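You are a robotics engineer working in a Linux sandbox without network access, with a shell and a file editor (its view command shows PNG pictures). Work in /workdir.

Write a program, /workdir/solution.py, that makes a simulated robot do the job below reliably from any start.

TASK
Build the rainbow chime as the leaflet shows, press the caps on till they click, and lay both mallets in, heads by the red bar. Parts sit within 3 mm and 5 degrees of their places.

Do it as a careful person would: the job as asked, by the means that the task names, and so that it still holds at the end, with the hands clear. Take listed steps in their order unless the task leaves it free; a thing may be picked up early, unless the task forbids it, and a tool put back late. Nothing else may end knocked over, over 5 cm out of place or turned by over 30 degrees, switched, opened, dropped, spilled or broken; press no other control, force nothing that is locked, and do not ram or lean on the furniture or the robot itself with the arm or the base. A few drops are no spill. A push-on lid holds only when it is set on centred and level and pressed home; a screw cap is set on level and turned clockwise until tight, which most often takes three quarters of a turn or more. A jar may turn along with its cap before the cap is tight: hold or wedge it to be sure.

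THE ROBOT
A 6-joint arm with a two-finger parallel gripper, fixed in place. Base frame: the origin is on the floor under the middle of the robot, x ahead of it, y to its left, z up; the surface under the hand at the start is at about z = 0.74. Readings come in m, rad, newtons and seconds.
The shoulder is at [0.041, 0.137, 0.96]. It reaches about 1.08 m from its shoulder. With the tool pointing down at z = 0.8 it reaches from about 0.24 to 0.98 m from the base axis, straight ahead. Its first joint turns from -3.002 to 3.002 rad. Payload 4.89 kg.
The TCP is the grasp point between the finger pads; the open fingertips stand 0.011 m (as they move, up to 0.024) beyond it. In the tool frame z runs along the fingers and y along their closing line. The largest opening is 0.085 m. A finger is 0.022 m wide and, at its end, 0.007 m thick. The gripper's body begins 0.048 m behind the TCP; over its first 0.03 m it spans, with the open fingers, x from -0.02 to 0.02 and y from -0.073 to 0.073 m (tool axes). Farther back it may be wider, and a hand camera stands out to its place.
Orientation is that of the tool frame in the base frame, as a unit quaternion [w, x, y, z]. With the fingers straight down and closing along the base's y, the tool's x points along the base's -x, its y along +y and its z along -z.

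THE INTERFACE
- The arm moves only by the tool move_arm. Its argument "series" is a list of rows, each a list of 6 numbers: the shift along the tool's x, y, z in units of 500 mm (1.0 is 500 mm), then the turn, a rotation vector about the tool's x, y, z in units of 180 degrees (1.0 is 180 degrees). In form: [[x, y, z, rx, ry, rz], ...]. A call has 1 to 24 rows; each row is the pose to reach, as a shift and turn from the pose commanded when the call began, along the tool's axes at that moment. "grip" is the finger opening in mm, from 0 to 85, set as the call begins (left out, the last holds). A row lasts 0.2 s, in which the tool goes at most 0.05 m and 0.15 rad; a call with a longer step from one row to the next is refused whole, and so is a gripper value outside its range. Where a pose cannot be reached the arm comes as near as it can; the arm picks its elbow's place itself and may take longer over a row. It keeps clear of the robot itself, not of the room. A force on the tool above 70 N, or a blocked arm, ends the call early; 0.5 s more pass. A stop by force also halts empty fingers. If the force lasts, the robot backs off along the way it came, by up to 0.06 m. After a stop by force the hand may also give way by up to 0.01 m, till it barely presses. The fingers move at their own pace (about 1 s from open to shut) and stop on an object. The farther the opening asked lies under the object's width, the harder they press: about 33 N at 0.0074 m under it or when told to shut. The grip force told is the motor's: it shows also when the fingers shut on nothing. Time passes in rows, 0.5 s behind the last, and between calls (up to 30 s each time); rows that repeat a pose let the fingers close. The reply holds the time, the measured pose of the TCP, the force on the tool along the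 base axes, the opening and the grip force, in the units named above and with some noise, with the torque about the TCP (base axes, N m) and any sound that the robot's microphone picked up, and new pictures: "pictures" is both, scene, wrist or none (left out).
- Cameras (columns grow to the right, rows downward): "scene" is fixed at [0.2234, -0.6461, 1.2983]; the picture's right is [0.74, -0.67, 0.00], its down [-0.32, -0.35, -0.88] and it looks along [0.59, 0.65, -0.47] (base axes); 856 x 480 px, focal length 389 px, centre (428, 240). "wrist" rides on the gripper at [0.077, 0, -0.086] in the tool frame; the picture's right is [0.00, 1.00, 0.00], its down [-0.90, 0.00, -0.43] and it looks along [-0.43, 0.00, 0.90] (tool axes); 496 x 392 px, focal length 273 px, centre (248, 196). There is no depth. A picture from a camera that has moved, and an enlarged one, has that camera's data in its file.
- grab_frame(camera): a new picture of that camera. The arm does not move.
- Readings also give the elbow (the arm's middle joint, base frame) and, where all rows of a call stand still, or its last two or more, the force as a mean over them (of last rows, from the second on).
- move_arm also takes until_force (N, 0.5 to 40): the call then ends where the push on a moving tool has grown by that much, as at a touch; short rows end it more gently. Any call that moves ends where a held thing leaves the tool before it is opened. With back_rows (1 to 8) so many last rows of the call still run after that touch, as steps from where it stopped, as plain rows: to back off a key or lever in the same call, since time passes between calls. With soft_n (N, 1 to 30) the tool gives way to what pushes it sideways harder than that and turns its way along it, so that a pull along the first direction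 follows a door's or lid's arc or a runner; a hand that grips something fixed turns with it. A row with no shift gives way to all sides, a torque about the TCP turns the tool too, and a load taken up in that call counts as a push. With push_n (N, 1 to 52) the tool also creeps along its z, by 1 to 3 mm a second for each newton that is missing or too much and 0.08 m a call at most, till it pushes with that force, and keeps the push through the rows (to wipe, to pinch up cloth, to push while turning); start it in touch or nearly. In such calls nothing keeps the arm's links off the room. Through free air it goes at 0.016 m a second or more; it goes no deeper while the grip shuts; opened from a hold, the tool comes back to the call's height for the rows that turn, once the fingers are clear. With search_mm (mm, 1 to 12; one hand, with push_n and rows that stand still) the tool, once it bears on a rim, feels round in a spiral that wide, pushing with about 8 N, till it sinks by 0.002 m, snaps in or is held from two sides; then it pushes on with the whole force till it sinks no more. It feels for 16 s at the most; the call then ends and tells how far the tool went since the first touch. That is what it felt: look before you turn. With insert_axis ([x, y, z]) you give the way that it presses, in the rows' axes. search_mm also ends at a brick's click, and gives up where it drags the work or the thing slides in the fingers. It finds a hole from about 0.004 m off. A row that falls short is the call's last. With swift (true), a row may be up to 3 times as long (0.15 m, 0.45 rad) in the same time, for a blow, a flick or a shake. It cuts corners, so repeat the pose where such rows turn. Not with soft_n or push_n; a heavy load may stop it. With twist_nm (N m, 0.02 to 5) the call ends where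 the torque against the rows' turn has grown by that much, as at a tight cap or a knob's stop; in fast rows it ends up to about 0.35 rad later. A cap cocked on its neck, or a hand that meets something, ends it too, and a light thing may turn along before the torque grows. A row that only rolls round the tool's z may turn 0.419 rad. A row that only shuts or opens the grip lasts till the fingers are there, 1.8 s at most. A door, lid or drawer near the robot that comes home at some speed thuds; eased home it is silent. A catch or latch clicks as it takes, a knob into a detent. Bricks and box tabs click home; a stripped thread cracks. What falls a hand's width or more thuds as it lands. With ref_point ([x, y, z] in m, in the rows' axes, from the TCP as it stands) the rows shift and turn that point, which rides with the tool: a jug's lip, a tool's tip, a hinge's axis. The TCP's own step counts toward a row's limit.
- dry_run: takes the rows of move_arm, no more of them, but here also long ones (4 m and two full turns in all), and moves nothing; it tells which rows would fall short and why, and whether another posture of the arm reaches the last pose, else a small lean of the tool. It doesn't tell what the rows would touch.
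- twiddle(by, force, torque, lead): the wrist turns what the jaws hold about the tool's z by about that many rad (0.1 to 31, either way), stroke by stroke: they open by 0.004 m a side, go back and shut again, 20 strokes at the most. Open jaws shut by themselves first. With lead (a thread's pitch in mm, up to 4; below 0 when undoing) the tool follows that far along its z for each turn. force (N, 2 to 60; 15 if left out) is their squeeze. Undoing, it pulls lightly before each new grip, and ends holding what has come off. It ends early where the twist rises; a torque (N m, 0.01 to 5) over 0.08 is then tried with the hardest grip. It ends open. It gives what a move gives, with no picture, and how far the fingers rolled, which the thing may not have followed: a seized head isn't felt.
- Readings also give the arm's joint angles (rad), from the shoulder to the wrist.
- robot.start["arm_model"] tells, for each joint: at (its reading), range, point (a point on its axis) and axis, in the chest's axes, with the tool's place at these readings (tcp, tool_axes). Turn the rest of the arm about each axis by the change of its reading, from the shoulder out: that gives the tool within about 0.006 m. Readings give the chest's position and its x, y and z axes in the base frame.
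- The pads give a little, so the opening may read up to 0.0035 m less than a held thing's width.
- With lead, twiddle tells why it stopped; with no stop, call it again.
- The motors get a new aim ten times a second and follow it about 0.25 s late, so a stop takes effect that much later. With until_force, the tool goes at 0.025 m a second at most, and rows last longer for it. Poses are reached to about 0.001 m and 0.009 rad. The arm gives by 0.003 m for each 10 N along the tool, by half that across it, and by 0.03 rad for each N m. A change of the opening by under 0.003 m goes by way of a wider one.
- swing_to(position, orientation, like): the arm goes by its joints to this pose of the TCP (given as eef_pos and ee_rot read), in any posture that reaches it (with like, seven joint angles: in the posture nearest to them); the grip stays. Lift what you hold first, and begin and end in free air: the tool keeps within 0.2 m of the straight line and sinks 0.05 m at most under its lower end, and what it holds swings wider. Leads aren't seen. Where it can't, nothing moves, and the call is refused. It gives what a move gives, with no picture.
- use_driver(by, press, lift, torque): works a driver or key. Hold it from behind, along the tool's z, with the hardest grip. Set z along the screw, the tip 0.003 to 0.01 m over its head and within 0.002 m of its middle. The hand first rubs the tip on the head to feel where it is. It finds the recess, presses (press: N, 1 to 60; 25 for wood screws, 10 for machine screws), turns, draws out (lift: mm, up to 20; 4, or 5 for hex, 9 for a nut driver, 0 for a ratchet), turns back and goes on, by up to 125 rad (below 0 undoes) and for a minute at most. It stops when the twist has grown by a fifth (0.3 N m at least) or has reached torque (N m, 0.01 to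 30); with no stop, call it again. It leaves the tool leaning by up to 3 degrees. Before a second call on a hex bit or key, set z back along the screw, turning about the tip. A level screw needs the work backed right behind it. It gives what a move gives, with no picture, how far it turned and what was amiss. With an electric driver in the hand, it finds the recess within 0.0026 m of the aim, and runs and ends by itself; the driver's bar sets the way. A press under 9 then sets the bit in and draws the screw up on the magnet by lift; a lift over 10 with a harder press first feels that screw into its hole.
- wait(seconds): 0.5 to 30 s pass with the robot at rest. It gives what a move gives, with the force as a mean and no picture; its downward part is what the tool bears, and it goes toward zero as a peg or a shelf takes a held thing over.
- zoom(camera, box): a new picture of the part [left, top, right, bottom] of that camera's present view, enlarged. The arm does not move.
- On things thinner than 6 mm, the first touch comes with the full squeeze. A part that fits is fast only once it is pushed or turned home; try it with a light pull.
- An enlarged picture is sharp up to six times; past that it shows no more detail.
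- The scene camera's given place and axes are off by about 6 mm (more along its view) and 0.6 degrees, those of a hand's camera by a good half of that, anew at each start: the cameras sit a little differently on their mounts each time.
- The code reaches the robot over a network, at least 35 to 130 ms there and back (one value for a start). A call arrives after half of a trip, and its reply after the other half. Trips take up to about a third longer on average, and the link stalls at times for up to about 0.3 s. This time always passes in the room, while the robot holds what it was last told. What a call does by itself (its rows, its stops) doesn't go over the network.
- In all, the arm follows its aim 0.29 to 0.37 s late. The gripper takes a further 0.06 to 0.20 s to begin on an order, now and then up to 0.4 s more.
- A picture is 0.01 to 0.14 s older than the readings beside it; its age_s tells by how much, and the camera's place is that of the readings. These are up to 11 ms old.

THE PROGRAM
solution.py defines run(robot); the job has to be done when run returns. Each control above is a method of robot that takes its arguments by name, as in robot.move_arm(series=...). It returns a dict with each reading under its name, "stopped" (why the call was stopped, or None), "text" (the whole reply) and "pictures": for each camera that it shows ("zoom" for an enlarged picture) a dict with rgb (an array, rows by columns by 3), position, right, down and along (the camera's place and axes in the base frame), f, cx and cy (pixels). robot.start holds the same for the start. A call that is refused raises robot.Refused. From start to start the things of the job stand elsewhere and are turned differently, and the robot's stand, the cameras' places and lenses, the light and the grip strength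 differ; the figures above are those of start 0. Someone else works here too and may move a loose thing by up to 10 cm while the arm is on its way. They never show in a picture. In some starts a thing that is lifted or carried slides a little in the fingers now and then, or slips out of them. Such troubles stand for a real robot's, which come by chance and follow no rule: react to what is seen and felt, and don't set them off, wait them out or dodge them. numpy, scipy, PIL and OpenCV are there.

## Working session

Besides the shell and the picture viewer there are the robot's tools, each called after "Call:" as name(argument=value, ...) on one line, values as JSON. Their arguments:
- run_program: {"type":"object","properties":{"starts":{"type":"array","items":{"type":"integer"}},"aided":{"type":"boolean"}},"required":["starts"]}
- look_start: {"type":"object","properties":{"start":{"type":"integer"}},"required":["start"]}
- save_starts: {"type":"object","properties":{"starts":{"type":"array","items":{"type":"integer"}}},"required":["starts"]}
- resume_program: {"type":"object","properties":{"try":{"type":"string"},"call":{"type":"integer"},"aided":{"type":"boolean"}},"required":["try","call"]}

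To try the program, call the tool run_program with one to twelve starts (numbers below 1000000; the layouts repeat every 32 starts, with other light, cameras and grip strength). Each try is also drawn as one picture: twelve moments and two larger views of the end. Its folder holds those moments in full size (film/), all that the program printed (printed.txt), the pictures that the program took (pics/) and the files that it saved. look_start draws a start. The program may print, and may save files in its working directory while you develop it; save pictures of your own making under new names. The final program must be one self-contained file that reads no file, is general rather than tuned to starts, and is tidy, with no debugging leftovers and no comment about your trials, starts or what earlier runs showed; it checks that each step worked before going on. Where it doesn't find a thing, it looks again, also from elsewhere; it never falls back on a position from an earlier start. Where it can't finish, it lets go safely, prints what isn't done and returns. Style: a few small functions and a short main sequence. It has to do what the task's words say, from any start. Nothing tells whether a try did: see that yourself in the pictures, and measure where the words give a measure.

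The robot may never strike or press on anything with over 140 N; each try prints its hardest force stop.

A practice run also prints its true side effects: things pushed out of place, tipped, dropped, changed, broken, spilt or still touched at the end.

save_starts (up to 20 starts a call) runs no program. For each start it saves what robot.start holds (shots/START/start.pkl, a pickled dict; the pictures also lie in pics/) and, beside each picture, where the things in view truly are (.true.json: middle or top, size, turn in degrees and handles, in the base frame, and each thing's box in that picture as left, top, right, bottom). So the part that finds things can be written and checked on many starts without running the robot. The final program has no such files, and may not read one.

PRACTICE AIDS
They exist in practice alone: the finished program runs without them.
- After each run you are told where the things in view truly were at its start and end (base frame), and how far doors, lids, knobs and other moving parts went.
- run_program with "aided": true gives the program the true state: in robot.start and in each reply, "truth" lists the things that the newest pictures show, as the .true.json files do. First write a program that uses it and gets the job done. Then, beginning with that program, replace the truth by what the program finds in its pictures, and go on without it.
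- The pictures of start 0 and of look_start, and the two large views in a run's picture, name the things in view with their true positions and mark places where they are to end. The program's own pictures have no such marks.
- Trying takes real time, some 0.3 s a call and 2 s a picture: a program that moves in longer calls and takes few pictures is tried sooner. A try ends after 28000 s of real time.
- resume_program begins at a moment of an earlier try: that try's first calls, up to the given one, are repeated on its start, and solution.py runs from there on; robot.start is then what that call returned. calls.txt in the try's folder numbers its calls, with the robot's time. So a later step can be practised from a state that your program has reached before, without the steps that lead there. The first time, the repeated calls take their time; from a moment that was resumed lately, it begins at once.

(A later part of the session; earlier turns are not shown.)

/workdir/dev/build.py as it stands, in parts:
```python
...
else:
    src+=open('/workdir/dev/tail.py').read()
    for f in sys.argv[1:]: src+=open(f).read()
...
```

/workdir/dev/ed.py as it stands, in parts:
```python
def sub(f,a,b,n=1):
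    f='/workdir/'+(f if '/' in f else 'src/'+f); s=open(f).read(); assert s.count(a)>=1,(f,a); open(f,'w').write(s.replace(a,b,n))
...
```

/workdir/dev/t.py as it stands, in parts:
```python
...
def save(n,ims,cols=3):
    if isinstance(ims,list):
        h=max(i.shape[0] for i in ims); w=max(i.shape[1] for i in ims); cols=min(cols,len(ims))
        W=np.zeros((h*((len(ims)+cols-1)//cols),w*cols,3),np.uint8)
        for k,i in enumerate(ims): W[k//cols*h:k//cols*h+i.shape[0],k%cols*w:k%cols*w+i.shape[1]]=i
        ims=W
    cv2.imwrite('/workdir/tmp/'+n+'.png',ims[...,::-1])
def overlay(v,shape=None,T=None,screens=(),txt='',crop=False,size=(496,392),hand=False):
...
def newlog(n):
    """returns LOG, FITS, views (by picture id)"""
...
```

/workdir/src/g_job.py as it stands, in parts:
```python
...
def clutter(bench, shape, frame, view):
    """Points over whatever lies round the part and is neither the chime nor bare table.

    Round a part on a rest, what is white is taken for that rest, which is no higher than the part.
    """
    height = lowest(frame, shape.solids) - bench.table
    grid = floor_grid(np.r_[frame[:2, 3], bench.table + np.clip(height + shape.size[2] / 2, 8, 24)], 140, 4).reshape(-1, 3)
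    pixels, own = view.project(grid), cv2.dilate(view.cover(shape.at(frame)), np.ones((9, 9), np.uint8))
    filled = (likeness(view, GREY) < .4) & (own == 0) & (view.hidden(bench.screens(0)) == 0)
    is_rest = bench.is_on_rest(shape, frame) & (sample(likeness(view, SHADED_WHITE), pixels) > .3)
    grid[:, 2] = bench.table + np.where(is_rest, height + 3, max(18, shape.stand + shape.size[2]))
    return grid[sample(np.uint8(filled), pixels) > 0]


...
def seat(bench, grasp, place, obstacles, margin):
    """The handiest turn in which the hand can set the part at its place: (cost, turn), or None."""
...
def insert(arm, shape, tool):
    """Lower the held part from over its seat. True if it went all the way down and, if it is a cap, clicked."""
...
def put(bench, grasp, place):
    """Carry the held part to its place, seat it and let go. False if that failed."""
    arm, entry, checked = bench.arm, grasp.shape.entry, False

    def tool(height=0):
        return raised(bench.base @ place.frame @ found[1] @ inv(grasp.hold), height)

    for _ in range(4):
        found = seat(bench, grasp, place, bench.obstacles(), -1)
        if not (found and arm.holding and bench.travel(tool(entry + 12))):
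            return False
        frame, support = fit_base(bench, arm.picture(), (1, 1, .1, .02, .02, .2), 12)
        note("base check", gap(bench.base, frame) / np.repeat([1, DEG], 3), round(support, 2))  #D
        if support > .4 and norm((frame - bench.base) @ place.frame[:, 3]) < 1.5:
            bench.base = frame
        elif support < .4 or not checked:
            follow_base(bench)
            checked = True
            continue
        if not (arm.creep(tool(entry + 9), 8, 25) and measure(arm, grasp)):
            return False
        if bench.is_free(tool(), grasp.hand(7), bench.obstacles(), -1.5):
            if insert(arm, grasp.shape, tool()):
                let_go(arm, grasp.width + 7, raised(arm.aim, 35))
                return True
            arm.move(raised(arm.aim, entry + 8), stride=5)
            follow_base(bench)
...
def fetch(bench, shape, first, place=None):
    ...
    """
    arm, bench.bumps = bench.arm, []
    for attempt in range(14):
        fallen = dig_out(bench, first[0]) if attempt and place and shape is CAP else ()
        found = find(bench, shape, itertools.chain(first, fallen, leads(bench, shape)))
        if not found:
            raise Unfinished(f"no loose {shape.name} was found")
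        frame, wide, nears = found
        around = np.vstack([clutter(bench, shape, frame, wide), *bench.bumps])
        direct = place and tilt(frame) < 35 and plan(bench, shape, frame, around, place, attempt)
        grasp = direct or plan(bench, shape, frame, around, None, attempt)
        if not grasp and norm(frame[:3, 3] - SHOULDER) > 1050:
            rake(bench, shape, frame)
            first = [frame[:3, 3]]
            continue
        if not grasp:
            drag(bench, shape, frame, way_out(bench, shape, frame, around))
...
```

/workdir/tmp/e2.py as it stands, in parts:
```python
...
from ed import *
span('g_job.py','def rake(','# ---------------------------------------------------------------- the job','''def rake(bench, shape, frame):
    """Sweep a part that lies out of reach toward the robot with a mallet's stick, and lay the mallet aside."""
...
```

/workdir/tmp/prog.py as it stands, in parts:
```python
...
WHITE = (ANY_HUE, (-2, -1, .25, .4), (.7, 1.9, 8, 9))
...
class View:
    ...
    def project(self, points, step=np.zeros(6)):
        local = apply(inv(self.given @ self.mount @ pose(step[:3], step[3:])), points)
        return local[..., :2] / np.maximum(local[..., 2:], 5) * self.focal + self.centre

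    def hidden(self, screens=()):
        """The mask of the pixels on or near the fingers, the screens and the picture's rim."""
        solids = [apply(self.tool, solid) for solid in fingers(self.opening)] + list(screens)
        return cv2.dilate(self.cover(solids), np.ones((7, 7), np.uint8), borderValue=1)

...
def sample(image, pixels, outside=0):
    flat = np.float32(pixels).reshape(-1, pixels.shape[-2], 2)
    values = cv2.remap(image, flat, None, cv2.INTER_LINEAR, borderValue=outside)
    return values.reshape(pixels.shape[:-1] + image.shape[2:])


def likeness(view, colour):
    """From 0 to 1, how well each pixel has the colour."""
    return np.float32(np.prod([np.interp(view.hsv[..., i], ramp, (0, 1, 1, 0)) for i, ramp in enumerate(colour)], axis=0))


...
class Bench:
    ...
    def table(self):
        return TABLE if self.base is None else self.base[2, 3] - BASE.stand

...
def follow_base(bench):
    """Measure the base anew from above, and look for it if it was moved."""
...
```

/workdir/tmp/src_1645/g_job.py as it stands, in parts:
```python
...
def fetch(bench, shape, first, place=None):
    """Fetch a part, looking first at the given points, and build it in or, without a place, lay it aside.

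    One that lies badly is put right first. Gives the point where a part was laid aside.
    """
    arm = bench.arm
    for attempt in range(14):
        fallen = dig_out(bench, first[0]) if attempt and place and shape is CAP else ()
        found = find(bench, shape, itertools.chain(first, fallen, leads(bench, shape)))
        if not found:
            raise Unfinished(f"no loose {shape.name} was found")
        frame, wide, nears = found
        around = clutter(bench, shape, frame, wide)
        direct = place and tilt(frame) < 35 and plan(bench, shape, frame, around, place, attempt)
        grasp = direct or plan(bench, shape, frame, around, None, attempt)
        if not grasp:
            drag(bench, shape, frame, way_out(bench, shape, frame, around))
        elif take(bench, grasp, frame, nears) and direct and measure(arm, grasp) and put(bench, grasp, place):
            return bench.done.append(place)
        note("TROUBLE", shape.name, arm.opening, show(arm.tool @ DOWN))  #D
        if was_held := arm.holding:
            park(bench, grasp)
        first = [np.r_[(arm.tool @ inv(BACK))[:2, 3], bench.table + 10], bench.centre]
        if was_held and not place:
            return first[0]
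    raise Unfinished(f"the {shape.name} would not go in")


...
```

```bash
cd /workdir; cat > tmp/e3.py <<'E'
import sys; sys.path.insert(0,'/workdir/dev')
from ed import *
sub('g_job.py','arm, entry, checked = bench.arm, grasp.shape.entry, False','arm, entry = bench.arm, grasp.shape.entry')
sub('g_job.py','''    for _ in range(4):
        found = seat(''','''    for attempt in range(4):
        found = seat(''')
sub('g_job.py','''        elif support < .4 or not checked:
            follow_base(bench)
            checked = True
''','''        elif attempt < (2 if support < .4 else 1):
            follow_base(bench)
''')
sub('g_job.py','''            follow_base(bench)
            checked = True
''','''            follow_base(bench)
''')
sub('g_job.py','''    return grid[sample(np.uint8(filled), pixels) > 0]''','''    return np.vstack([grid[sample(np.uint8(filled), pixels) > 0], *bench.bumps])''')
sub('g_job.py','''"""Points over whatever lies round the part and is neither the chime nor bare table.''','''"""Points over whatever was felt round the part, or is seen there and is neither the chime nor bare table.''')
sub('g_job.py','around = np.vstack([clutter(bench, shape, frame, wide), *bench.bumps])','around = clutter(bench, shape, frame, wide)')
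E
python tmp/e3.py; cd dev; python build.py
```

```text
1377 lines
```

Call:
run_program(starts=[98,107,76,77,78,79,96,97,99,100])

```text
start 98: the program ran to its end; ended at 1102 s after 822 calls; force stops 0; side effects: none; picture: runs/027_start98/film.png
truly, at the start (base frame, m): chime base middle [0.769, 0.124, 0.769], turned 88.0 degrees; cork strip middle [0.739, -0.109, 0.754], turned 12.0 degrees; cork strip middle [0.749, -0.155, 0.754], turned 12.0 degrees; red chime bar middle [0.802, 0.397, 0.754], turned -82.0 degrees; orange chime bar middle [0.654, 0.377, 0.754], turned -82.0 degrees; yellow chime bar middle [0.901, 0.411, 0.754], turned -82.0 degrees; green chime bar middle [0.703, 0.383, 0.754], turned -82.0 degrees; teal chime bar middle [0.604, 0.37, 0.754], turned -82.0 degrees; blue chime bar middle [0.852, 0.404, 0.754], turned -82.0 degrees; purple chime bar middle [0.753, 0.39, 0.754], turned -82.0 degrees; mallet cradle middle [0.573, -0.275, 0.754], turned 39.0 degrees; mallet cradle middle [0.806, -0.348, 0.754], turned 22.0 degrees; chime mallet middle [0.58, 0.135, 0.764], turned -89.0 degrees; chime mallet middle [0.616, 0.136, 0.764], turned -89.0 degrees; pin cap middle [0.951, -0.249, 0.747], turned 132.0 degrees; pin cap middle [1.0, -0.279, 0.747], turned 166.0 degrees
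truly, at the end (base frame, m): chime base middle [0.768, 0.124, 0.769], turned 88.0 degrees; cork strip middle [0.695, 0.127, 0.776], turned 86.0 degrees; cork strip middle [0.762, 0.124, 0.776], turned -89.0 degrees; red chime bar middle [0.723, -0.001, 0.784], turned 178.0 degrees; orange chime bar middle [0.725, 0.041, 0.784], turned 178.0 degrees; yellow chime bar middle [0.726, 0.083, 0.784], turned 178.0 degrees; green chime bar middle [0.728, 0.124, 0.784], turned 178.0 degrees; teal chime bar middle [0.73, 0.167, 0.784], turned 178.0 degrees; blue chime bar middle [0.73, 0.209, 0.784], turned 178.0 degrees; purple chime bar middle [0.731, 0.251, 0.784], turned 178.0 degrees; mallet cradle middle [0.839, 0.056, 0.764], turned 88.0 degrees; mallet cradle middle [0.844, 0.186, 0.764], turned 88.0 degrees; chime mallet middle [0.826, 0.115, 0.774], turned 88.0 degrees; chime mallet middle [0.859, 0.116, 0.774], turned 88.0 degrees; pin cap middle [0.688, 0.042, 0.797], turned 96.0 degrees; pin cap middle [0.685, 0.001, 0.797], turned 164.0 degrees
troubles 3 calls 823

start 107: the program ran to its end; ended at 2971 s after 2401 calls; force stops 0; side effects: none; picture: runs/027_start107/film.png
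truly, at the start (base frame, m): chime base middle [0.839, 0.114, 0.769], turned 89.0 degrees; cork strip middle [0.812, -0.117, 0.754], turned 0.0 degrees; cork strip middle [0.812, -0.164, 0.754], turned 0.0 degrees; red chime bar middle [0.853, 0.417, 0.754], turned -99.0 degrees; orange chime bar middle [0.705, 0.44, 0.754], turned -99.0 degrees; yellow chime bar middle [0.952, 0.403, 0.754], turned -99.0 degrees; green chime bar middle [0.754, 0.432, 0.754], turned -99.0 degrees; teal chime bar middle [0.655, 0.447, 0.754], turned -99.0 degrees; blue chime bar middle [0.902, 0.41, 0.754], turned -99.0 degrees; purple chime bar middle [0.804, 0.425, 0.754], turned -99.0 degrees; mallet cradle middle [0.667, -0.052, 0.754], turned 88.0 degrees; mallet cradle middle [0.719, -0.297, 0.754], turned 134.0 degrees; chime mallet middle [0.642, 0.126, 0.764], turned -90.0 degrees; chime mallet middle [0.679, 0.126, 0.764], turned -90.0 degrees; pin cap middle [0.881, -0.25, 0.747], turned 173.0 degrees; pin cap middle [0.972, -0.321, 0.747], turned -111.0 degrees
truly, at the end (base frame, m): chime base middle [0.838, 0.114, 0.769], turned 89.0 degrees; cork strip middle [0.765, 0.116, 0.776], turned 86.0 degrees; cork strip middle [0.832, 0.114, 0.776], turned -89.0 degrees; red chime bar middle [0.795, -0.012, 0.784], turned 178.0 degrees; orange chime bar middle [0.796, 0.031, 0.784], turned 178.0 degrees; yellow chime bar middle [0.797, 0.073, 0.784], turned 178.0 degrees; green chime bar middle [0.799, 0.116, 0.784], turned 179.0 degrees; teal chime bar middle [0.8, 0.157, 0.784], turned 179.0 degrees; blue chime bar middle [0.8, 0.199, 0.784], turned 179.0 degrees; purple chime bar middle [0.801, 0.241, 0.784], turned 179.0 degrees; chime mallet middle [0.642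, 0.126, 0.764], turned -90.0 degrees; chime mallet middle [0.679, 0.126, 0.764], turned -90.0 degrees; pin cap middle [0.765, 0.116, 0.797], turned 175.0 degrees; pin cap middle [0.762, 0.074, 0.797], turned 103.0 degrees; pin cap middle [0.756, -0.01, 0.797], turned 138.0 degrees; pin cap middle [0.759, 0.032, 0.797], turned -26.0 degrees
Stopped: no loose cap was found. Not built in: cap, cap, cap, cradle, cradle, mallet, mallet.
troubles 1 calls 2402

start 76: the program ran to its end; ended at 1004 s after 743 calls; force stops 0; side effects: none; picture: runs/027_start76/film.png
truly, at the start (base frame, m): chime base middle [0.853, 0.004, 0.769], turned -92.0 degrees; cork strip middle [0.786, -0.218, 0.754], turned 1.0 degrees; cork strip middle [0.787, -0.265, 0.754], turned 1.0 degrees; red chime bar middle [0.814, 0.258, 0.754], turned -79.0 degrees; orange chime bar middle [0.667, 0.23, 0.754], turned -79.0 degrees; yellow chime bar middle [0.912, 0.277, 0.754], turned -79.0 degrees; green chime bar middle [0.716, 0.24, 0.754], turned -79.0 degrees; teal chime bar middle [0.617, 0.221, 0.754], turned -79.0 degrees; blue chime bar middle [0.863, 0.268, 0.754], turned -79.0 degrees; purple chime bar middle [0.765, 0.249, 0.754], turned -79.0 degrees; mallet cradle middle [0.708, -0.45, 0.754], turned 165.0 degrees; mallet cradle middle [0.644, -0.329, 0.754], turned 173.0 degrees; chime mallet middle [0.653, 0.033, 0.764], turned -83.0 degrees; chime mallet middle [0.689, 0.037, 0.764], turned -83.0 degrees; pin cap middle [0.857, -0.352, 0.747], turned 89.0 degrees; pin cap middle [0.958, -0.364, 0.747], turned 106.0 degrees
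truly, at the end (base frame, m): chime base middle [0.853, 0.004, 0.769], turned -92.0 degrees; cork strip middle [0.927, 0.002, 0.776], turned -94.0 degrees; cork strip middle [0.86, 0.003, 0.776], turned -89.0 degrees; red chime bar middle [0.897, 0.129, 0.784], turned -2.0 degrees; orange chime bar middle [0.896, 0.087, 0.784], turned -2.0 degrees; yellow chime bar middle [0.895, 0.045, 0.784], turned 178.0 degrees; green chime bar middle [0.892, 0.003, 0.784], turned -2.0 degrees; teal chime bar middle [0.893, -0.039, 0.784], turned -2.0 degrees; blue chime bar middle [0.891, -0.081, 0.784], turned -2.0 degrees; purple chime bar middle [0.89, -0.122, 0.784], turned -1.0 degrees; mallet cradle middle [0.778, -0.059, 0.764], turned -91.0 degrees; mallet cradle middle [0.781, 0.071, 0.764], turned -92.0 degrees; chime mallet middle [0.797, 0.012, 0.774], turned -92.0 degrees; chime mallet middle [0.763, 0.013, 0.774], turned -91.0 degrees; pin cap middle [0.93, 0.044, 0.797], turned 115.0 degrees; pin cap middle [0.924, -0.04, 0.797], turned 119.0 degrees
troubles 1 calls 744

start 77: the program ran to its end; ended at 1067 s after 734 calls; force stops 0; side effects: none; picture: runs/027_start77/film.png
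truly, at the start (base frame, m): chime base middle [0.696, -0.023, 0.769], turned -92.0 degrees; cork strip middle [0.632, -0.235, 0.754], turned -2.0 degrees; cork strip middle [0.631, -0.282, 0.754], turned -2.0 degrees; red chime bar middle [0.742, 0.295, 0.754], turned -80.0 degrees; orange chime bar middle [0.595, 0.269, 0.754], turned -80.0 degrees; yellow chime bar middle [0.841, 0.313, 0.754], turned -80.0 degrees; green chime bar middle [0.644, 0.278, 0.754], turned -80.0 degrees; teal chime bar middle [0.545, 0.26, 0.754], turned -80.0 degrees; blue chime bar middle [0.792, 0.304, 0.754], turned -80.0 degrees; purple chime bar middle [0.693, 0.287, 0.754], turned -80.0 degrees; mallet cradle middle [0.571, -0.464, 0.754], turned 69.0 degrees; mallet cradle middle [0.589, -0.393, 0.754], turned -97.0 degrees; chime mallet middle [0.506, 0.037, 0.764], turned -90.0 degrees; chime mallet middle [0.543, 0.037, 0.764], turned -90.0 degrees; bar rest middle [0.693, 0.287, 0.745], turned 10.0 degrees; white petal middle [0.6, 0.636, 0.792], turned -90.0 degrees
truly, at the end (base frame, m): chime base middle [0.742, -0.046, 0.769], turned -92.0 degrees; cork strip middle [0.816, -0.048, 0.776], turned -95.0 degrees; cork strip middle [0.749, -0.046, 0.776], turned -90.0 degrees; red chime bar middle [0.787, 0.078, 0.784], turned -2.0 degrees; orange chime bar middle [0.786, 0.036, 0.784], turned 178.0 degrees; yellow chime bar middle [0.784, -0.005, 0.784], turned 178.0 degrees; green chime bar middle [0.782, -0.047, 0.784], turned 178.0 degrees; teal chime bar middle [0.781, -0.089, 0.784], turned 178.0 degrees; blue chime bar middle [0.78, -0.131, 0.784], turned 178.0 degrees; purple chime bar middle [0.778, -0.173, 0.784], turned 179.0 degrees; mallet cradle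 middle [0.666, -0.109, 0.764], turned 88.0 degrees; mallet cradle middle [0.671, 0.022, 0.764], turned -92.0 degrees; chime mallet middle [0.686, -0.037, 0.774], turned -92.0 degrees; chime mallet middle [0.652, -0.035, 0.774], turned -92.0 degrees; pin cap middle [0.812, -0.091, 0.797], turned -108.0 degrees; pin cap middle [0.806, -0.174, 0.797], turned -26.0 degrees
troubles 3 calls 735

start 78: the program ran to its end; ended at 952 s after 701 calls; force stops 0; side effects: none; picture: runs/027_start78/film.png
truly, at the start (base frame, m): chime base middle [0.892, 0.017, 0.769], turned -96.0 degrees; cork strip middle [0.846, -0.193, 0.754], turned 4.0 degrees; cork strip middle [0.849, -0.24, 0.754], turned 4.0 degrees; red chime bar middle [0.86, 0.32, 0.754], turned -79.0 degrees; orange chime bar middle [0.713, 0.29, 0.754], turned -79.0 degrees; yellow chime bar middle [0.958, 0.34, 0.754], turned -79.0 degrees; green chime bar middle [0.762, 0.3, 0.754], turned -79.0 degrees; teal chime bar middle [0.664, 0.28, 0.754], turned -79.0 degrees; blue chime bar middle [0.909, 0.33, 0.754], turned -79.0 degrees; purple chime bar middle [0.811, 0.31, 0.754], turned -79.0 degrees; mallet cradle middle [0.836, -0.426, 0.754], turned -180.0 degrees; mallet cradle middle [0.641, -0.471, 0.754], turned -165.0 degrees; chime mallet middle [0.645, 0.055, 0.764], turned -88.0 degrees; chime mallet middle [0.681, 0.056, 0.764], turned -88.0 degrees; pin cap middle [1.0, -0.327, 0.747], turned 33.0 degrees; pin cap middle [0.848, -0.292, 0.747], turned -27.0 degrees
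truly, at the end (base frame, m): chime base middle [0.892, 0.017, 0.769], turned -96.0 degrees; cork strip middle [0.966, 0.009, 0.776], turned -98.0 degrees; cork strip middle [0.899, 0.016, 0.776], turned -93.0 degrees; red chime bar middle [0.946, 0.138, 0.784], turned -6.0 degrees; orange chime bar middle [0.942, 0.096, 0.784], turned 174.0 degrees; yellow chime bar middle [0.937, 0.055, 0.784], turned -5.0 degrees; green chime bar middle [0.932, 0.012, 0.784], turned 174.0 degrees; teal chime bar middle [0.928, -0.029, 0.784], turned 174.0 degrees; blue chime bar middle [0.924, -0.071, 0.784], turned 174.0 degrees; purple chime bar middle [0.92, -0.113, 0.784], turned 174.0 degrees; mallet cradle middle [0.812, -0.041, 0.764], turned -96.0 degrees; mallet cradle middle [0.826, 0.089, 0.764], turned -96.0 degrees; chime mallet middle [0.837, 0.03, 0.774], turned -96.0 degrees; chime mallet middle [0.804, 0.032, 0.774], turned -96.0 degrees; pin cap middle [0.953, -0.074, 0.797], turned 27.0 degrees; pin cap middle [0.947, -0.116, 0.797], turned 121.0 degrees
troubles 1 calls 702

start 79: the program ran to its end; ended at 980 s after 688 calls; force stops 0; side effects: none; picture: runs/027_start79/film.png
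truly, at the start (base frame, m): chime base middle [0.759, 0.005, 0.769], turned -88.0 degrees; cork strip middle [0.656, -0.207, 0.754], turned 5.0 degrees; cork strip middle [0.66, -0.254, 0.754], turned 5.0 degrees; red chime bar middle [0.833, 0.334, 0.754], turned -72.0 degrees; orange chime bar middle [0.69, 0.288, 0.754], turned -72.0 degrees; yellow chime bar middle [0.928, 0.364, 0.754], turned -72.0 degrees; green chime bar middle [0.738, 0.303, 0.754], turned -72.0 degrees; teal chime bar middle [0.642, 0.272, 0.754], turned -72.0 degrees; blue chime bar middle [0.88, 0.349, 0.754], turned -72.0 degrees; purple chime bar middle [0.785, 0.318, 0.754], turned -72.0 degrees; mallet cradle middle [0.625, -0.394, 0.754], turned -90.0 degrees; mallet cradle middle [0.561, -0.339, 0.754], turned 169.0 degrees; chime mallet middle [0.549, 0.04, 0.764], turned -85.0 degrees; chime mallet middle [0.585, 0.044, 0.764], turned -85.0 degrees; pin cap middle [0.816, -0.302, 0.747], turned 11.0 degrees; pin cap middle [0.911, -0.346, 0.747], turned -108.0 degrees
truly, at the end (base frame, m): chime base middle [0.759, 0.005, 0.769], turned -88.0 degrees; cork strip middle [0.832, 0.009, 0.776], turned -90.0 degrees; cork strip middle [0.766, 0.006, 0.776], turned -85.0 degrees; red chime bar middle [0.795, 0.133, 0.784], turned 2.0 degrees; orange chime bar middle [0.796, 0.091, 0.784], turned 2.0 degrees; yellow chime bar middle [0.798, 0.049, 0.784], turned 2.0 degrees; green chime bar middle [0.799, 0.008, 0.784], turned 2.0 degrees; teal chime bar middle [0.801, -0.035, 0.784], turned 3.0 degrees; blue chime bar middle [0.802, -0.077, 0.784], turned 2.0 degrees; purple chime bar middle [0.803, -0.119, 0.784], turned 2.0 degrees; mallet cradle middle [0.687, -0.062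, 0.764], turned -88.0 degrees; mallet cradle middle [0.683, 0.068, 0.764], turned -88.0 degrees; chime mallet middle [0.703, 0.01, 0.774], turned -87.0 degrees; chime mallet middle [0.669, 0.008, 0.774], turned -88.0 degrees; pin cap middle [0.833, 0.05, 0.797], turned 31.0 degrees; pin cap middle [0.832, -0.034, 0.797], turned -73.0 degrees
troubles 0 calls 689

start 96: the program ran to its end; ended at 1058 s after 755 calls; force stops 0; side effects: none; picture: runs/027_start96/film.png
truly, at the start (base frame, m): chime base middle [0.759, 0.17, 0.769], turned -98.0 degrees; cork strip middle [0.721, -0.058, 0.754], turned -5.0 degrees; cork strip middle [0.717, -0.105, 0.754], turned -5.0 degrees; red chime bar middle [0.803, 0.463, 0.754], turned -87.0 degrees; orange chime bar middle [0.653, 0.456, 0.754], turned -87.0 degrees; yellow chime bar middle [0.903, 0.467, 0.754], turned -87.0 degrees; green chime bar middle [0.703, 0.458, 0.754], turned -87.0 degrees; teal chime bar middle [0.603, 0.453, 0.754], turned -87.0 degrees; blue chime bar middle [0.853, 0.465, 0.754], turned -87.0 degrees; purple chime bar middle [0.753, 0.46, 0.754], turned -87.0 degrees; mallet cradle middle [0.63, -0.289, 0.754], turned 133.0 degrees; mallet cradle middle [0.924, -0.261, 0.754], turned -45.0 degrees; chime mallet middle [0.538, 0.16, 0.764], turned -94.0 degrees; chime mallet middle [0.574, 0.157, 0.764], turned -94.0 degrees; pin cap middle [0.884, -0.148, 0.747], turned 121.0 degrees; pin cap middle [0.743, -0.202, 0.747], turned -115.0 degrees
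truly, at the end (base frame, m): chime base middle [0.759, 0.17, 0.769], turned -98.0 degrees; cork strip middle [0.832, 0.16, 0.776], turned 79.0 degrees; cork strip middle [0.766, 0.169, 0.776], turned 84.0 degrees; red chime bar middle [0.817, 0.289, 0.784], turned 172.0 degrees; orange chime bar middle [0.811, 0.248, 0.784], turned 172.0 degrees; yellow chime bar middle [0.805, 0.206, 0.784], turned 172.0 degrees; green chime bar middle [0.8, 0.165, 0.784], turned 172.0 degrees; teal chime bar middle [0.794, 0.123, 0.784], turned 172.0 degrees; blue chime bar middle [0.788, 0.081, 0.784], turned 172.0 degrees; purple chime bar middle [0.78, 0.039, 0.784], turned 172.0 degrees; mallet cradle middle [0.696, 0.245, 0.764], turned 82.0 degrees; mallet cradle middle [0.677, 0.116, 0.764], turned -98.0 degrees; chime mallet middle [0.705, 0.186, 0.774], turned -98.0 degrees; chime mallet middle [0.671, 0.191, 0.774], turned -98.0 degrees; pin cap middle [0.824, 0.118, 0.797], turned 130.0 degrees; pin cap middle [0.809, 0.035, 0.797], turned 141.0 degrees
troubles 0 calls 756

start 97: the program ran to its end; ended at 965 s after 709 calls; force stops 0; side effects: none; picture: runs/027_start97/film.png
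truly, at the start (base frame, m): chime base middle [0.766, 0.028, 0.769], turned -86.0 degrees; cork strip middle [0.723, -0.177, 0.754], turned 1.0 degrees; cork strip middle [0.724, -0.224, 0.754], turned 1.0 degrees; red chime bar middle [0.764, 0.315, 0.754], turned -104.0 degrees; orange chime bar middle [0.619, 0.351, 0.754], turned -104.0 degrees; yellow chime bar middle [0.861, 0.291, 0.754], turned -104.0 degrees; green chime bar middle [0.667, 0.339, 0.754], turned -104.0 degrees; teal chime bar middle [0.57, 0.363, 0.754], turned -104.0 degrees; blue chime bar middle [0.813, 0.303, 0.754], turned -104.0 degrees; purple chime bar middle [0.716, 0.327, 0.754], turned -104.0 degrees; mallet cradle middle [0.859, -0.352, 0.754], turned 50.0 degrees; mallet cradle middle [0.746, -0.461, 0.754], turned 47.0 degrees; chime mallet middle [0.564, -0.003, 0.764], turned -86.0 degrees; chime mallet middle [0.601, 0.0, 0.764], turned -86.0 degrees; pin cap middle [0.86, -0.288, 0.747], turned 79.0 degrees; pin cap middle [0.854, -0.416, 0.747], turned -147.0 degrees
truly, at the end (base frame, m): chime base middle [0.767, 0.028, 0.769], turned -86.0 degrees; cork strip middle [0.84, 0.033, 0.776], turned -89.0 degrees; cork strip middle [0.773, 0.028, 0.776], turned -84.0 degrees; red chime bar middle [0.799, 0.156, 0.784], turned -176.0 degrees; orange chime bar middle [0.801, 0.114, 0.784], turned -176.0 degrees; yellow chime bar middle [0.803, 0.073, 0.784], turned -176.0 degrees; green chime bar middle [0.806, 0.031, 0.784], turned -176.0 degrees; teal chime bar middle [0.808, -0.011, 0.784], turned -176.0 degrees; blue chime bar middle [0.812, -0.054, 0.784], turned -176.0 degrees; purple chime bar middle [0.815, -0.095, 0.784], turned -176.0 degrees; mallet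 cradle middle [0.697, -0.042, 0.764], turned 94.0 degrees; mallet cradle middle [0.689, 0.089, 0.764], turned 94.0 degrees; chime mallet middle [0.71, 0.032, 0.774], turned -86.0 degrees; chime mallet middle [0.675, 0.03, 0.774], turned -86.0 degrees; pin cap middle [0.842, -0.051, 0.797], turned 97.0 degrees; pin cap middle [0.843, -0.093, 0.797], turned -127.0 degrees
troubles 1 calls 710

start 99: the program ran to its end; ended at 1297 s after 967 calls; force stops 0; side effects: none; picture: runs/027_start99/film.png
truly, at the start (base frame, m): chime base middle [0.725, 0.091, 0.769], turned -89.0 degrees; cork strip middle [0.684, -0.113, 0.754], turned 1.0 degrees; cork strip middle [0.685, -0.16, 0.754], turned 1.0 degrees; red chime bar middle [0.775, 0.4, 0.754], turned -97.0 degrees; orange chime bar middle [0.626, 0.418, 0.754], turned -97.0 degrees; yellow chime bar middle [0.874, 0.389, 0.754], turned -97.0 degrees; green chime bar middle [0.676, 0.412, 0.754], turned -97.0 degrees; teal chime bar middle [0.576, 0.423, 0.754], turned -97.0 degrees; blue chime bar middle [0.825, 0.395, 0.754], turned -97.0 degrees; purple chime bar middle [0.725, 0.406, 0.754], turned -97.0 degrees; mallet cradle middle [0.514, -0.178, 0.754], turned -175.0 degrees; mallet cradle middle [0.637, -0.279, 0.754], turned -121.0 degrees; chime mallet middle [0.496, 0.104, 0.764], turned -98.0 degrees; chime mallet middle [0.532, 0.099, 0.764], turned -98.0 degrees; pin cap middle [0.871, -0.076, 0.747], turned 119.0 degrees; pin cap middle [0.973, -0.155, 0.747], turned -113.0 degrees
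truly, at the end (base frame, m): chime base middle [0.725, 0.091, 0.769], turned -89.0 degrees; cork strip middle [0.799, 0.092, 0.776], turned -91.0 degrees; cork strip middle [0.732, 0.092, 0.776], turned -86.0 degrees; red chime bar middle [0.762, 0.218, 0.784], turned -179.0 degrees; orange chime bar middle [0.763, 0.176, 0.784], turned -179.0 degrees; yellow chime bar middle [0.765, 0.135, 0.784], turned -179.0 degrees; green chime bar middle [0.765, 0.093, 0.784], turned -179.0 degrees; teal chime bar middle [0.766, 0.05, 0.784], turned -179.0 degrees; blue chime bar middle [0.767, 0.009, 0.784], turned -178.0 degrees; purple chime bar middle [0.768, -0.034, 0.784], turned -179.0 degrees; mallet cradle middle [0.65, 0.155, 0.764], turned -89.0 degrees; mallet cradle middle [0.652, 0.025, 0.764], turned -89.0 degrees; chime mallet middle [0.668, 0.098, 0.774], turned -89.0 degrees; chime mallet middle [0.634, 0.096, 0.774], turned -89.0 degrees; pin cap middle [0.798, 0.051, 0.797], turned 122.0 degrees; pin cap middle [0.796, -0.033, 0.797], turned -110.0 degrees
troubles 1 calls 968

start 100: the program ran to its end; ended at 946 s after 703 calls; force stops 0; side effects: none; picture: runs/027_start100/film.png
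truly, at the start (base frame, m): chime base middle [0.721, 0.092, 0.769], turned -80.0 degrees; cork strip middle [0.676, -0.125, 0.754], turned 6.0 degrees; cork strip middle [0.68, -0.172, 0.754], turned 6.0 degrees; red chime bar middle [0.719, 0.399, 0.754], turned -90.0 degrees; orange chime bar middle [0.569, 0.399, 0.754], turned -90.0 degrees; yellow chime bar middle [0.819, 0.399, 0.754], turned -90.0 degrees; green chime bar middle [0.619, 0.399, 0.754], turned -90.0 degrees; teal chime bar middle [0.519, 0.399, 0.754], turned -90.0 degrees; blue chime bar middle [0.769, 0.399, 0.754], turned -90.0 degrees; purple chime bar middle [0.669, 0.399, 0.754], turned -90.0 degrees; mallet cradle middle [0.601, -0.357, 0.754], turned 55.0 degrees; mallet cradle middle [0.506, -0.271, 0.754], turned -160.0 degrees; chime mallet middle [0.484, 0.127, 0.764], turned -88.0 degrees; chime mallet middle [0.521, 0.128, 0.764], turned -88.0 degrees; pin cap middle [0.883, -0.146, 0.747], turned -56.0 degrees; pin cap middle [0.701, -0.302, 0.747], turned -1.0 degrees
truly, at the end (base frame, m): chime base middle [0.77, 0.135, 0.769], turned -80.0 degrees; cork strip middle [0.842, 0.148, 0.776], turned -83.0 degrees; cork strip middle [0.776, 0.136, 0.776], turned -78.0 degrees; red chime bar middle [0.787, 0.267, 0.784], turned -170.0 degrees; orange chime bar middle [0.794, 0.224, 0.784], turned -170.0 degrees; yellow chime bar middle [0.802, 0.182, 0.784], turned -170.0 degrees; green chime bar middle [0.809, 0.142, 0.784], turned -170.0 degrees; teal chime bar middle [0.816, 0.101, 0.784], turned -170.0 degrees; blue chime bar middle [0.823, 0.06, 0.784], turned -170.0 degrees; purple chime bar middle [0.831, 0.018, 0.784], turned -170.0 degrees; mallet cradle middle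 [0.708, 0.058, 0.764], turned 100.0 degrees; mallet cradle middle [0.685, 0.186, 0.764], turned -80.0 degrees; chime mallet middle [0.713, 0.131, 0.774], turned -80.0 degrees; chime mallet middle [0.679, 0.126, 0.774], turned -80.0 degrees; pin cap middle [0.853, 0.064, 0.797], turned -47.0 degrees; pin cap middle [0.858, 0.022, 0.797], turned 173.0 degrees
troubles 0 calls 704
```

```bash
cd /workdir; python dev/odd.py 027_start107 150 | head -30; grep -c inspect runs/027_start107/notes.txt
```

```text
== 027_start107
       64.8 c50 p27 inspect cork strip [ 811.3 -117.2 755.9 0.2 0.3 0. ] 0.48
cork   126.2 c92 p40 inspect cork strip [ 811.7 -163.8 755. 0. 0.3 -0. ] 0.5
red    217.1 c160 p64 hold [-0.2 -4.46 -0.16] [-0.13 -0.02 3.81] [0.85] 0.85 24.5
yellow 294.1 c212 p80 hold [0.16 0.25 0.17] [ 1.35 -0.1 2.67] [0.77] 0.77 24.8
cap    898.8 c677 p326 inspect cap [646.6 477.5 739.7 42.7 63.6 127.7] 0.37
cap    1544.1 c1222 p665 inspect cap [ 727.2 -104.2 751. -59.8 65.6 -61.1] 0.37
cap    2270.7 c1832 p1048 inspect cap [ 729. -104.5 742.2 -62.8 69.2 -64.3] 0.39
cap    2281.0 c1840 p1053 plan cap True
cap    2281.0 c1840 p1053 plan cap False
cap    2314.9 c1845 p1053 TROUBLE cap 0.0 [ 898.1 -246.2 806.2 0.4 -0.2 -30.3]
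cap    2970.8 c2401 p1397 end cpu 1001 low inspects 271
288
```

View /workdir/runs/027_start107/film.png

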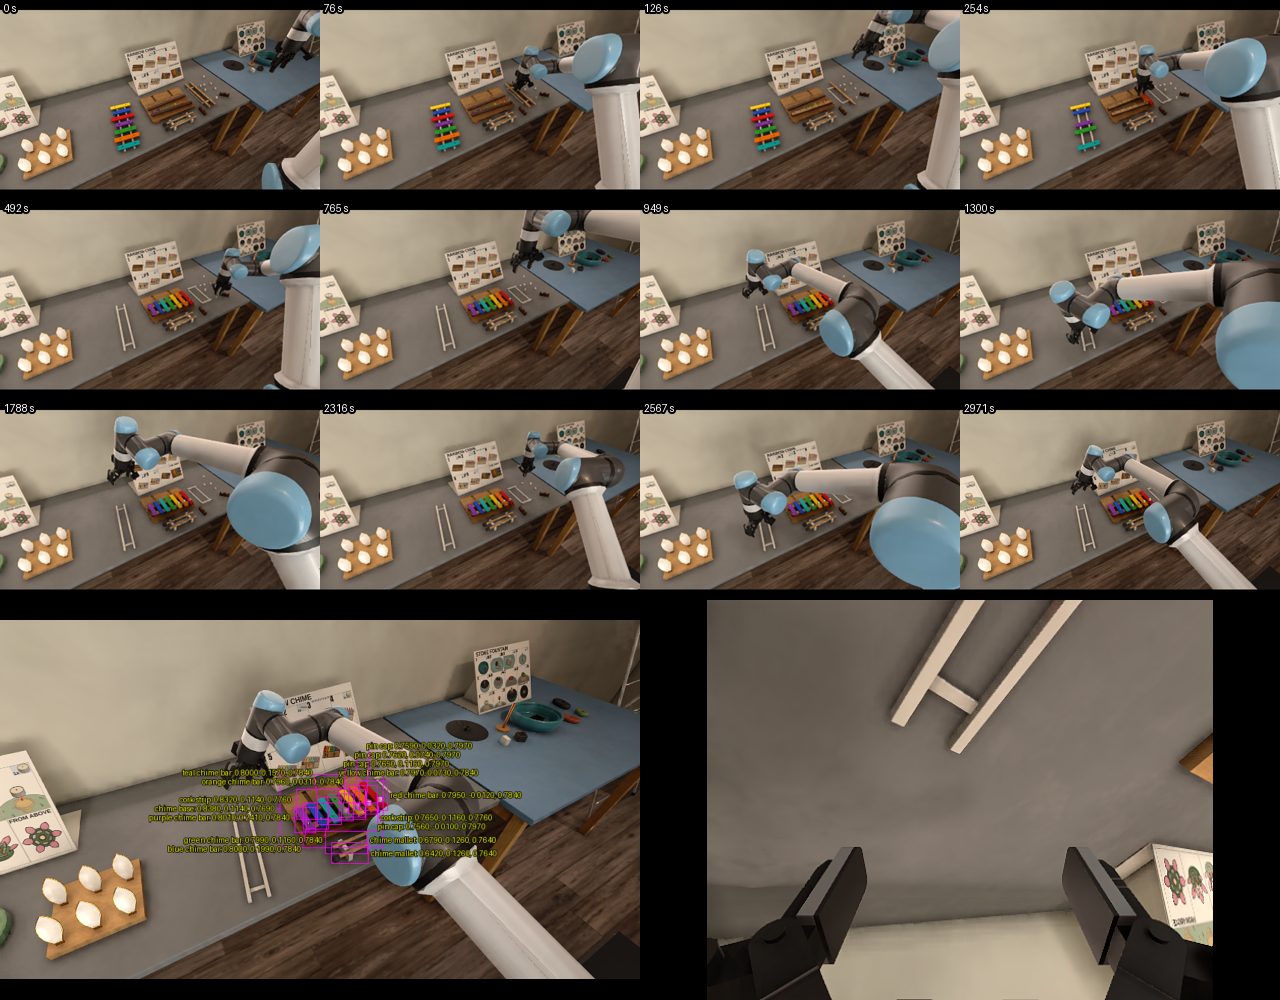

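```bash
cd /workdir; grep -n -E "spot cap|inspect cap|plan cap" runs/027_start107/notes.txt | head -34 | cut -c1-230 | sed 's/\.0,/,/g; s/\.0)/)/g' | cut -c1-175; cd dev; cat > w13.py <<'E'
from t import *
run=sys.argv[1]; L,F,V=newlog(run); p=int(sys.argv[2])
save('m',[overlay(V(i),txt=f'p{i}',size=(420,332)) for i in range(p-8,p+1)],3)
E
p=$(grep -m1 "spot cap" ../runs/027_start107/notes.txt | awk '{print substr($3,2)}'); echo $p; python w13.py 027_start107 $p
```

```text
139: 480.4 c353 p129 spot cap [(0.39, 668, 446, 747), (0.38, 958, 378, 747), (0.38, 932, 384, 747), (0.37, 966, 428, 747), (0.37, 648, 476, 747), (0.36, 664, 424, 747), (0.36,
140: 480.4 c353 p129 spot cap [(0.39, 668, 446, 747), (0.38, 958, 378, 747), (0.38, 932, 384, 747), (0.37, 966, 428, 747), (0.37, 648, 476, 747), (0.36, 664, 424, 747), (0.36,
141: 486.5 c355 p130 spot cap [(0.64, 724, -228, 747), (0.44, 720, -228, 765), (0.37, 716, -228, 779), (0.3, 712, -228, 795), (0.09, 720, -184, 795)]
142: 488.3 c358 p132 spot cap [(0.37, 724, -228, 747), (0.22, 720, -226, 765), (0.15, 718, -222, 779), (0.09, 712, -228, 795)]
143: 488.3 c359 p133 inspect cap [ 722.3 -227.1  747.8   -0.2   -0.3    3.9] 0.79
144: 488.3 c359 p133 plan cap True [ 722.3 -227.1  765.3   -0.     0.   -26.1] [0.5  0.87 0.  ] 0.0 0.0
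153: 525.3 c385 p138 spot cap [(0.37, 642, 424, 747), (0.37, 664, 424, 747), (0.32, 688, 418, 747), (0.29, 702, 416, 747), (0.27, 660, 422, 765), (0.26, 658, 420, 779), (0.25,
154: 527.1 c388 p140 spot cap [(0.38, 640, 424, 747), (0.34, 664, 424, 747), (0.33, 688, 418, 747), (0.23, 660, 422, 765), (0.19, 658, 422, 779), (0.18, 688, 418, 765), (0.17,
155: 527.1 c389 p141 inspect cap [ 638.8  427.   742.7 -110.    71.9  152.6] 0.29
156: 532.2 c391 p142 spot cap [(0.37, 640, 426, 747), (0.37, 664, 424, 747), (0.35, 716, 414, 747), (0.35, 742, 410, 747), (0.34, 782, 454, 747), (0.33, 688, 418, 747), (0.33,
157: 534.4 c393 p143 spot cap [(0.4, 640, 424, 747), (0.31, 662, 424, 747), (0.28, 686, 418, 747), (0.26, 636, 424, 765), (0.21, 632, 424, 779), (0.21, 656, 424, 765), (0.21, 
158: 536.3 c396 p145 spot cap [(0.38, 640, 426, 747), (0.36, 664, 424, 747), (0.31, 686, 418, 747), (0.22, 662, 418, 765), (0.19, 640, 420, 765), (0.19, 686, 414, 765), (0.17,
159: 536.3 c397 p146 inspect cap [638.1 426.5 740.   90.1  64.  -98.6] 0.36
160: 541.2 c399 p147 spot cap [(0.37, 664, 424, 747), (0.37, 642, 424, 747), (0.32, 688, 418, 747), (0.29, 702, 414, 747), (0.28, 658, 424, 765), (0.27, 656, 424, 779), (0.25,
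161: 543.1 c402 p149 spot cap [(0.38, 664, 424, 747), (0.37, 642, 424, 747), (0.34, 688, 418, 747), (0.32, 702, 416, 747), (0.23, 664, 418, 765), (0.19, 696, 458, 765), (0.19,
162: 543.1 c403 p150 inspect cap [638.2 421.6 749.4  -4.7  68.6  76.7] 0.28
163: 548.0 c405 p151 spot cap [(0.36, 736, 410, 747), (0.35, 722, 412, 747), (0.35, 708, 414, 747), (0.34, 690, 416, 747), (0.33, 750, 408, 747), (0.23, 730, 410, 765), (0.23,
164: 549.8 c408 p153 spot cap [(0.36, 738, 410, 747), (0.35, 724, 412, 747), (0.34, 710, 414, 747), (0.34, 752, 408, 747), (0.34, 692, 416, 747), (0.33, 766, 406, 747), (0.33,
165: 549.8 c409 p154 inspect cap [ 723.2  414.1  741.3 -116.5   78.8   54.6] 0.19
166: 554.6 c411 p155 spot cap [(0.42, 668, 446, 747), (0.37, 642, 424, 747), (0.37, 664, 424, 747), (0.35, 694, 416, 747), (0.32, 708, 414, 747), (0.32, 714, 464, 747), (0.31,
167: 556.4 c414 p157 spot cap [(0.42, 668, 446, 747), (0.37, 640, 424, 747), (0.35, 694, 416, 747), (0.34, 708, 414, 747), (0.34, 664, 422, 747), (0.31, 670, 468, 747), (0.31,
168: 556.4 c415 p158 inspect cap [666.6 422.4 743.7 -81.6  70.5 179.6] 0.25
169: 562.5 c417 p159 spot cap [(0.43, 668, 446, 747), (0.37, 664, 424, 747), (0.36, 640, 424, 747), (0.35, 724, 412, 747), (0.35, 672, 470, 747), (0.34, 710, 414, 747), (0.34,
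170: 564.9 c419 p160 spot cap [(0.47, 668, 446, 747), (0.38, 640, 424, 747), (0.36, 672, 468, 747), (0.34, 664, 424, 747), (0.33, 690, 416, 747), (0.31, 714, 464, 747), (0.3, 
171: 566.8 c422 p162 spot cap [(0.44, 668, 446, 747), (0.37, 642, 424, 747), (0.37, 664, 424, 747), (0.34, 690, 418, 747), (0.34, 672, 470, 747), (0.32, 714, 466, 747), (0.32,
172: 566.8 c423 p163 inspect cap [666.5 448.6 739.6 139.6  85.6 -49.8] 0.21
173: 572.9 c425 p164 spot cap [(0.43, 668, 446, 747), (0.38, 640, 424, 747), (0.37, 664, 424, 747), (0.31, 688, 418, 747), (0.29, 702, 414, 747), (0.28, 662, 444, 765), (0.27,
174: 574.9 c428 p166 spot cap [(0.42, 668, 446, 747), (0.38, 664, 424, 747), (0.38, 640, 424, 747), (0.33, 688, 418, 747), (0.33, 694, 468, 747), (0.33, 714, 466, 747), (0.32,
175: 574.9 c429 p167 inspect cap [662.8 423.2 744.4  84.7  72.1 -15.3] 0.24
176: 581.6 c431 p168 spot cap [(0.4, 640, 424, 747), (0.4, 666, 446, 747), (0.31, 662, 422, 747), (0.28, 686, 418, 747), (0.26, 636, 424, 765), (0.24, 660, 444, 765), (0.22, 6
177: 584.4 c434 p170 spot cap [(0.4, 668, 446, 747), (0.38, 642, 424, 747), (0.35, 664, 424, 747), (0.31, 686, 418, 747), (0.22, 662, 418, 765), (0.2, 640, 420, 765), (0.18, 6
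178: 584.4 c435 p171 inspect cap [637.9 425.4 742.8  99.3  64.  -90.9] 0.3
179: 590.5 c437 p172 spot cap [(0.45, 668, 446, 747), (0.38, 648, 474, 747), (0.35, 662, 444, 765), (0.34, 672, 468, 747), (0.32, 658, 442, 779), (0.31, 694, 468, 747), (0.29,
180: 592.4 c440 p174 spot cap [(0.45, 666, 444, 747), (0.37, 648, 474, 747), (0.34, 670, 468, 747), (0.32, 694, 468, 747), (0.22, 660, 448, 765), (0.22, 660, 470, 765), (0.2, 
129
```

View /workdir/tmp/m.png

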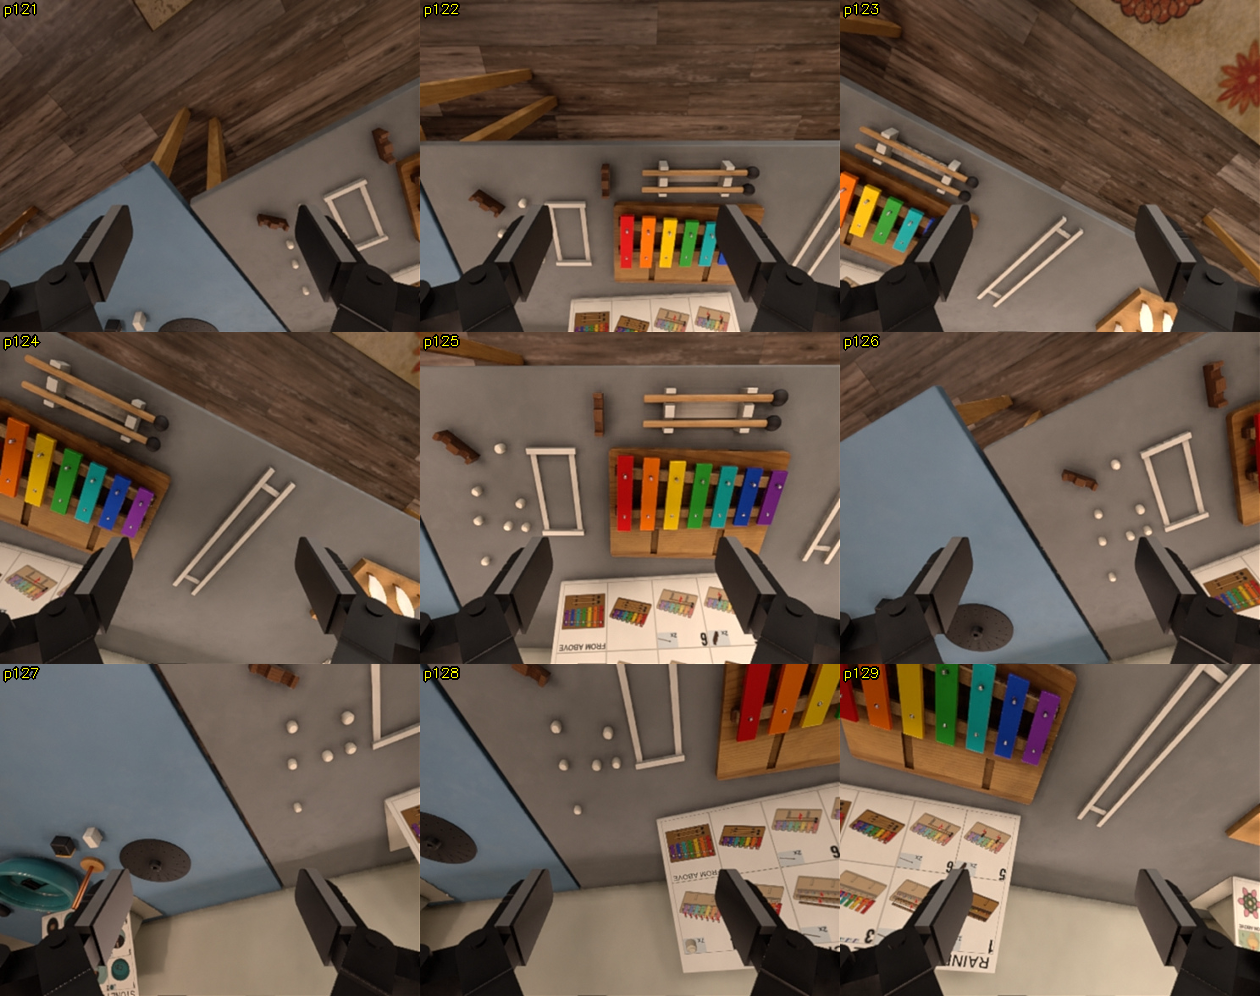

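```bash
cd /workdir/dev; cat > w14.py <<'E'
from t import *
def normaliser(v):
    pixels = v.rgb[v.hidden() == 0]
    grey = pixels[(np.ptp(pixels, axis=1) < .22 * pixels.max(1)) & (pixels.max(1) > 35)]
    return np.median(grey if len(grey) > 500 else pixels.mean(1), axis=0), len(grey)/len(pixels)
run=sys.argv[1]; L,F,V=newlog(run); p=int(sys.argv[2])
pts=np.array([[x,y,740] for x in range(700,1000,20) for y in range(-370,-330,10)]+[[x,y,740] for x in range(700,950,20) for y in range(290,350,10)],float)
caps=np.array([[722,-227,752],[881,-250,752],[972,-321,752]],float)
for i in range(p-8,p+1):
    v=V(i); px=v.project(pts); ok=sample(1-v.hidden(),px)>0
    n,share=normaliser(v); cp=v.project(caps); okc=sample(1-v.hidden(),cp)>0
    print(i,n.round(),round(share,2),'table',np.median(sample(v.rgb,px)[ok],axis=0).round() if ok.sum()>3 else None,'caps',sample(v.hsv,cp)[okc].round(2).tolist(),sample(likeness(v,WHITE),cp)[okc])
E
python w14.py 027_start107 129 | sed 's/\([0-9]\.[0-9][0-9]\)[0-9]*/\1/g'
```

```text
121 [106. 107. 110.] 0.24 table [122. 106.  95.] caps [[29.61, 0.28, 2.03]] [0.83]
122 [115. 103.  92.] 0.12 table [121. 106.  94.] caps [[33.56, 0.07, 2.0]] [1.]
123 [130. 115. 104.] 0.15 table [128. 112. 100.] caps [] []
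124 [123. 110.  98.] 0.25 table [101.  89.  78.] caps [] []
125 [131. 115. 103.] 0.17 table [130. 113. 101.] caps [[38.36, 0.07, 1.85], [103.80, 0.05, 2.0], [58.04, 0.05, 1.88]] [0.95 1.   0.98]
126 [116. 123. 131.] 0.4 table [130. 113. 101.] caps [[29.52, 0.34, 2.20], [28.30, 0.34, 2.19], [29.47, 0.31, 2.15]] [0.43 0.41 0.52]
127 [106. 114. 121.] 0.47 table [120. 104.  93.] caps [[26.22, 0.37, 2.22], [26.61, 0.36, 2.14]] [0.21 0.26]
128 [101. 107. 114.] 0.21 table [104.  90.  80.] caps [[27.53, 0.37, 1.92], [26.67, 0.34, 2.07]] [0.21 0.33]
129 [133. 117. 105.] 0.27 table [106.  93.  81.] caps [] []
```

```bash
cd /workdir; sed -n '40,80p' dev/t.py; grep -n "View(" src/*.py dev/*.py | grep -v "^dev/\(w[0-7]\|old\)" | cut -c1-140
```

```text
    im=cv2.warpAffine(im,np.array([[s,0,-o[0]*s],[0,s,-o[1]*s]]),size,flags=cv2.INTER_CUBIC)
    if hand:
        for sol in fingers(v.opening):
            cv2.polylines(im,[cv2.convexHull(np.int32((v.project(apply(v.tool,sol))-o)*s))],True,(0,255,255),1)
    if shape is not None and m:
        p=v.project(apply(T,m['points'])); d=norm(m['edges']-p,axis=1)
        for q,e,w in zip(p,d,m['weights']):
            cv2.circle(im,tuple(np.int32((q-o)*s*8)),8,(0,255,0) if e<1 and w>0 else (255,0,255),-1,cv2.LINE_AA,3)
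    cv2.putText(im,txt,(3,13),0,.45,(0,0,0),3); cv2.putText(im,txt,(3,13),0,.45,(255,255,0),1)
    return im
def show(T):
    return np.r_[T[:3,3],Rotation.from_matrix(T[:3,:3]).as_euler('xyz',degrees=True)]
prog.show=show
def newlog(n):
    """returns LOG, FITS, views (by picture id)"""
    L,F=load(n); V=[]
    for i,r in enumerate(L):
        if 'eef_pos' in r: last=r
        for k,p in r['pictures'].items(): V.append((i,p,last))
    class Lazy:
        def __len__(s): return len(V)
        def __call__(s,i,mount=None):
            c,p,last=V[i]; p=dict(p); p['rgb']=cv2.imdecode(p['rgb'],1)
            v=View(p,toolpose(last),last['width']*1000,F[-1]['mount'] if mount is None else mount); v.id=i; v.call=c; return v
    return L,F,Lazy()
SH={s.name:s for s in BARS+[STRIP,CAP,CRADLE,MALLET,BASE]}
def fitpic(f,V,**k):
    v=V(f['views'][-1],f['mount'])
    return overlay(v,SH[f['shape']],f['out'][0],f['screens'],txt=f"p{v.id} {f['by']} {f['out'][1]:.2f}",**k)
src/d_arm.py:133:                return View(reply["pictures"]["zoom"], self.tool, self.opening, self.mount)
src/d_arm.py:134:        return View(self.robot.grab_frame(camera="wrist")["pictures"]["wrist"], self.tool, self.opening, self.mount)
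dev/t.py:23:                v=View(p,toolpose(last),last['width']*1000,mount); v.tag=r['tag']; v.raw=p['rgb']; v.truth=r.get('truth'); v.kin
dev/t.py:63:            v=View(p,toolpose(last),last['width']*1000,F[-1]['mount'] if mount is None else mount); v.id=i; v.call=c; return v
```

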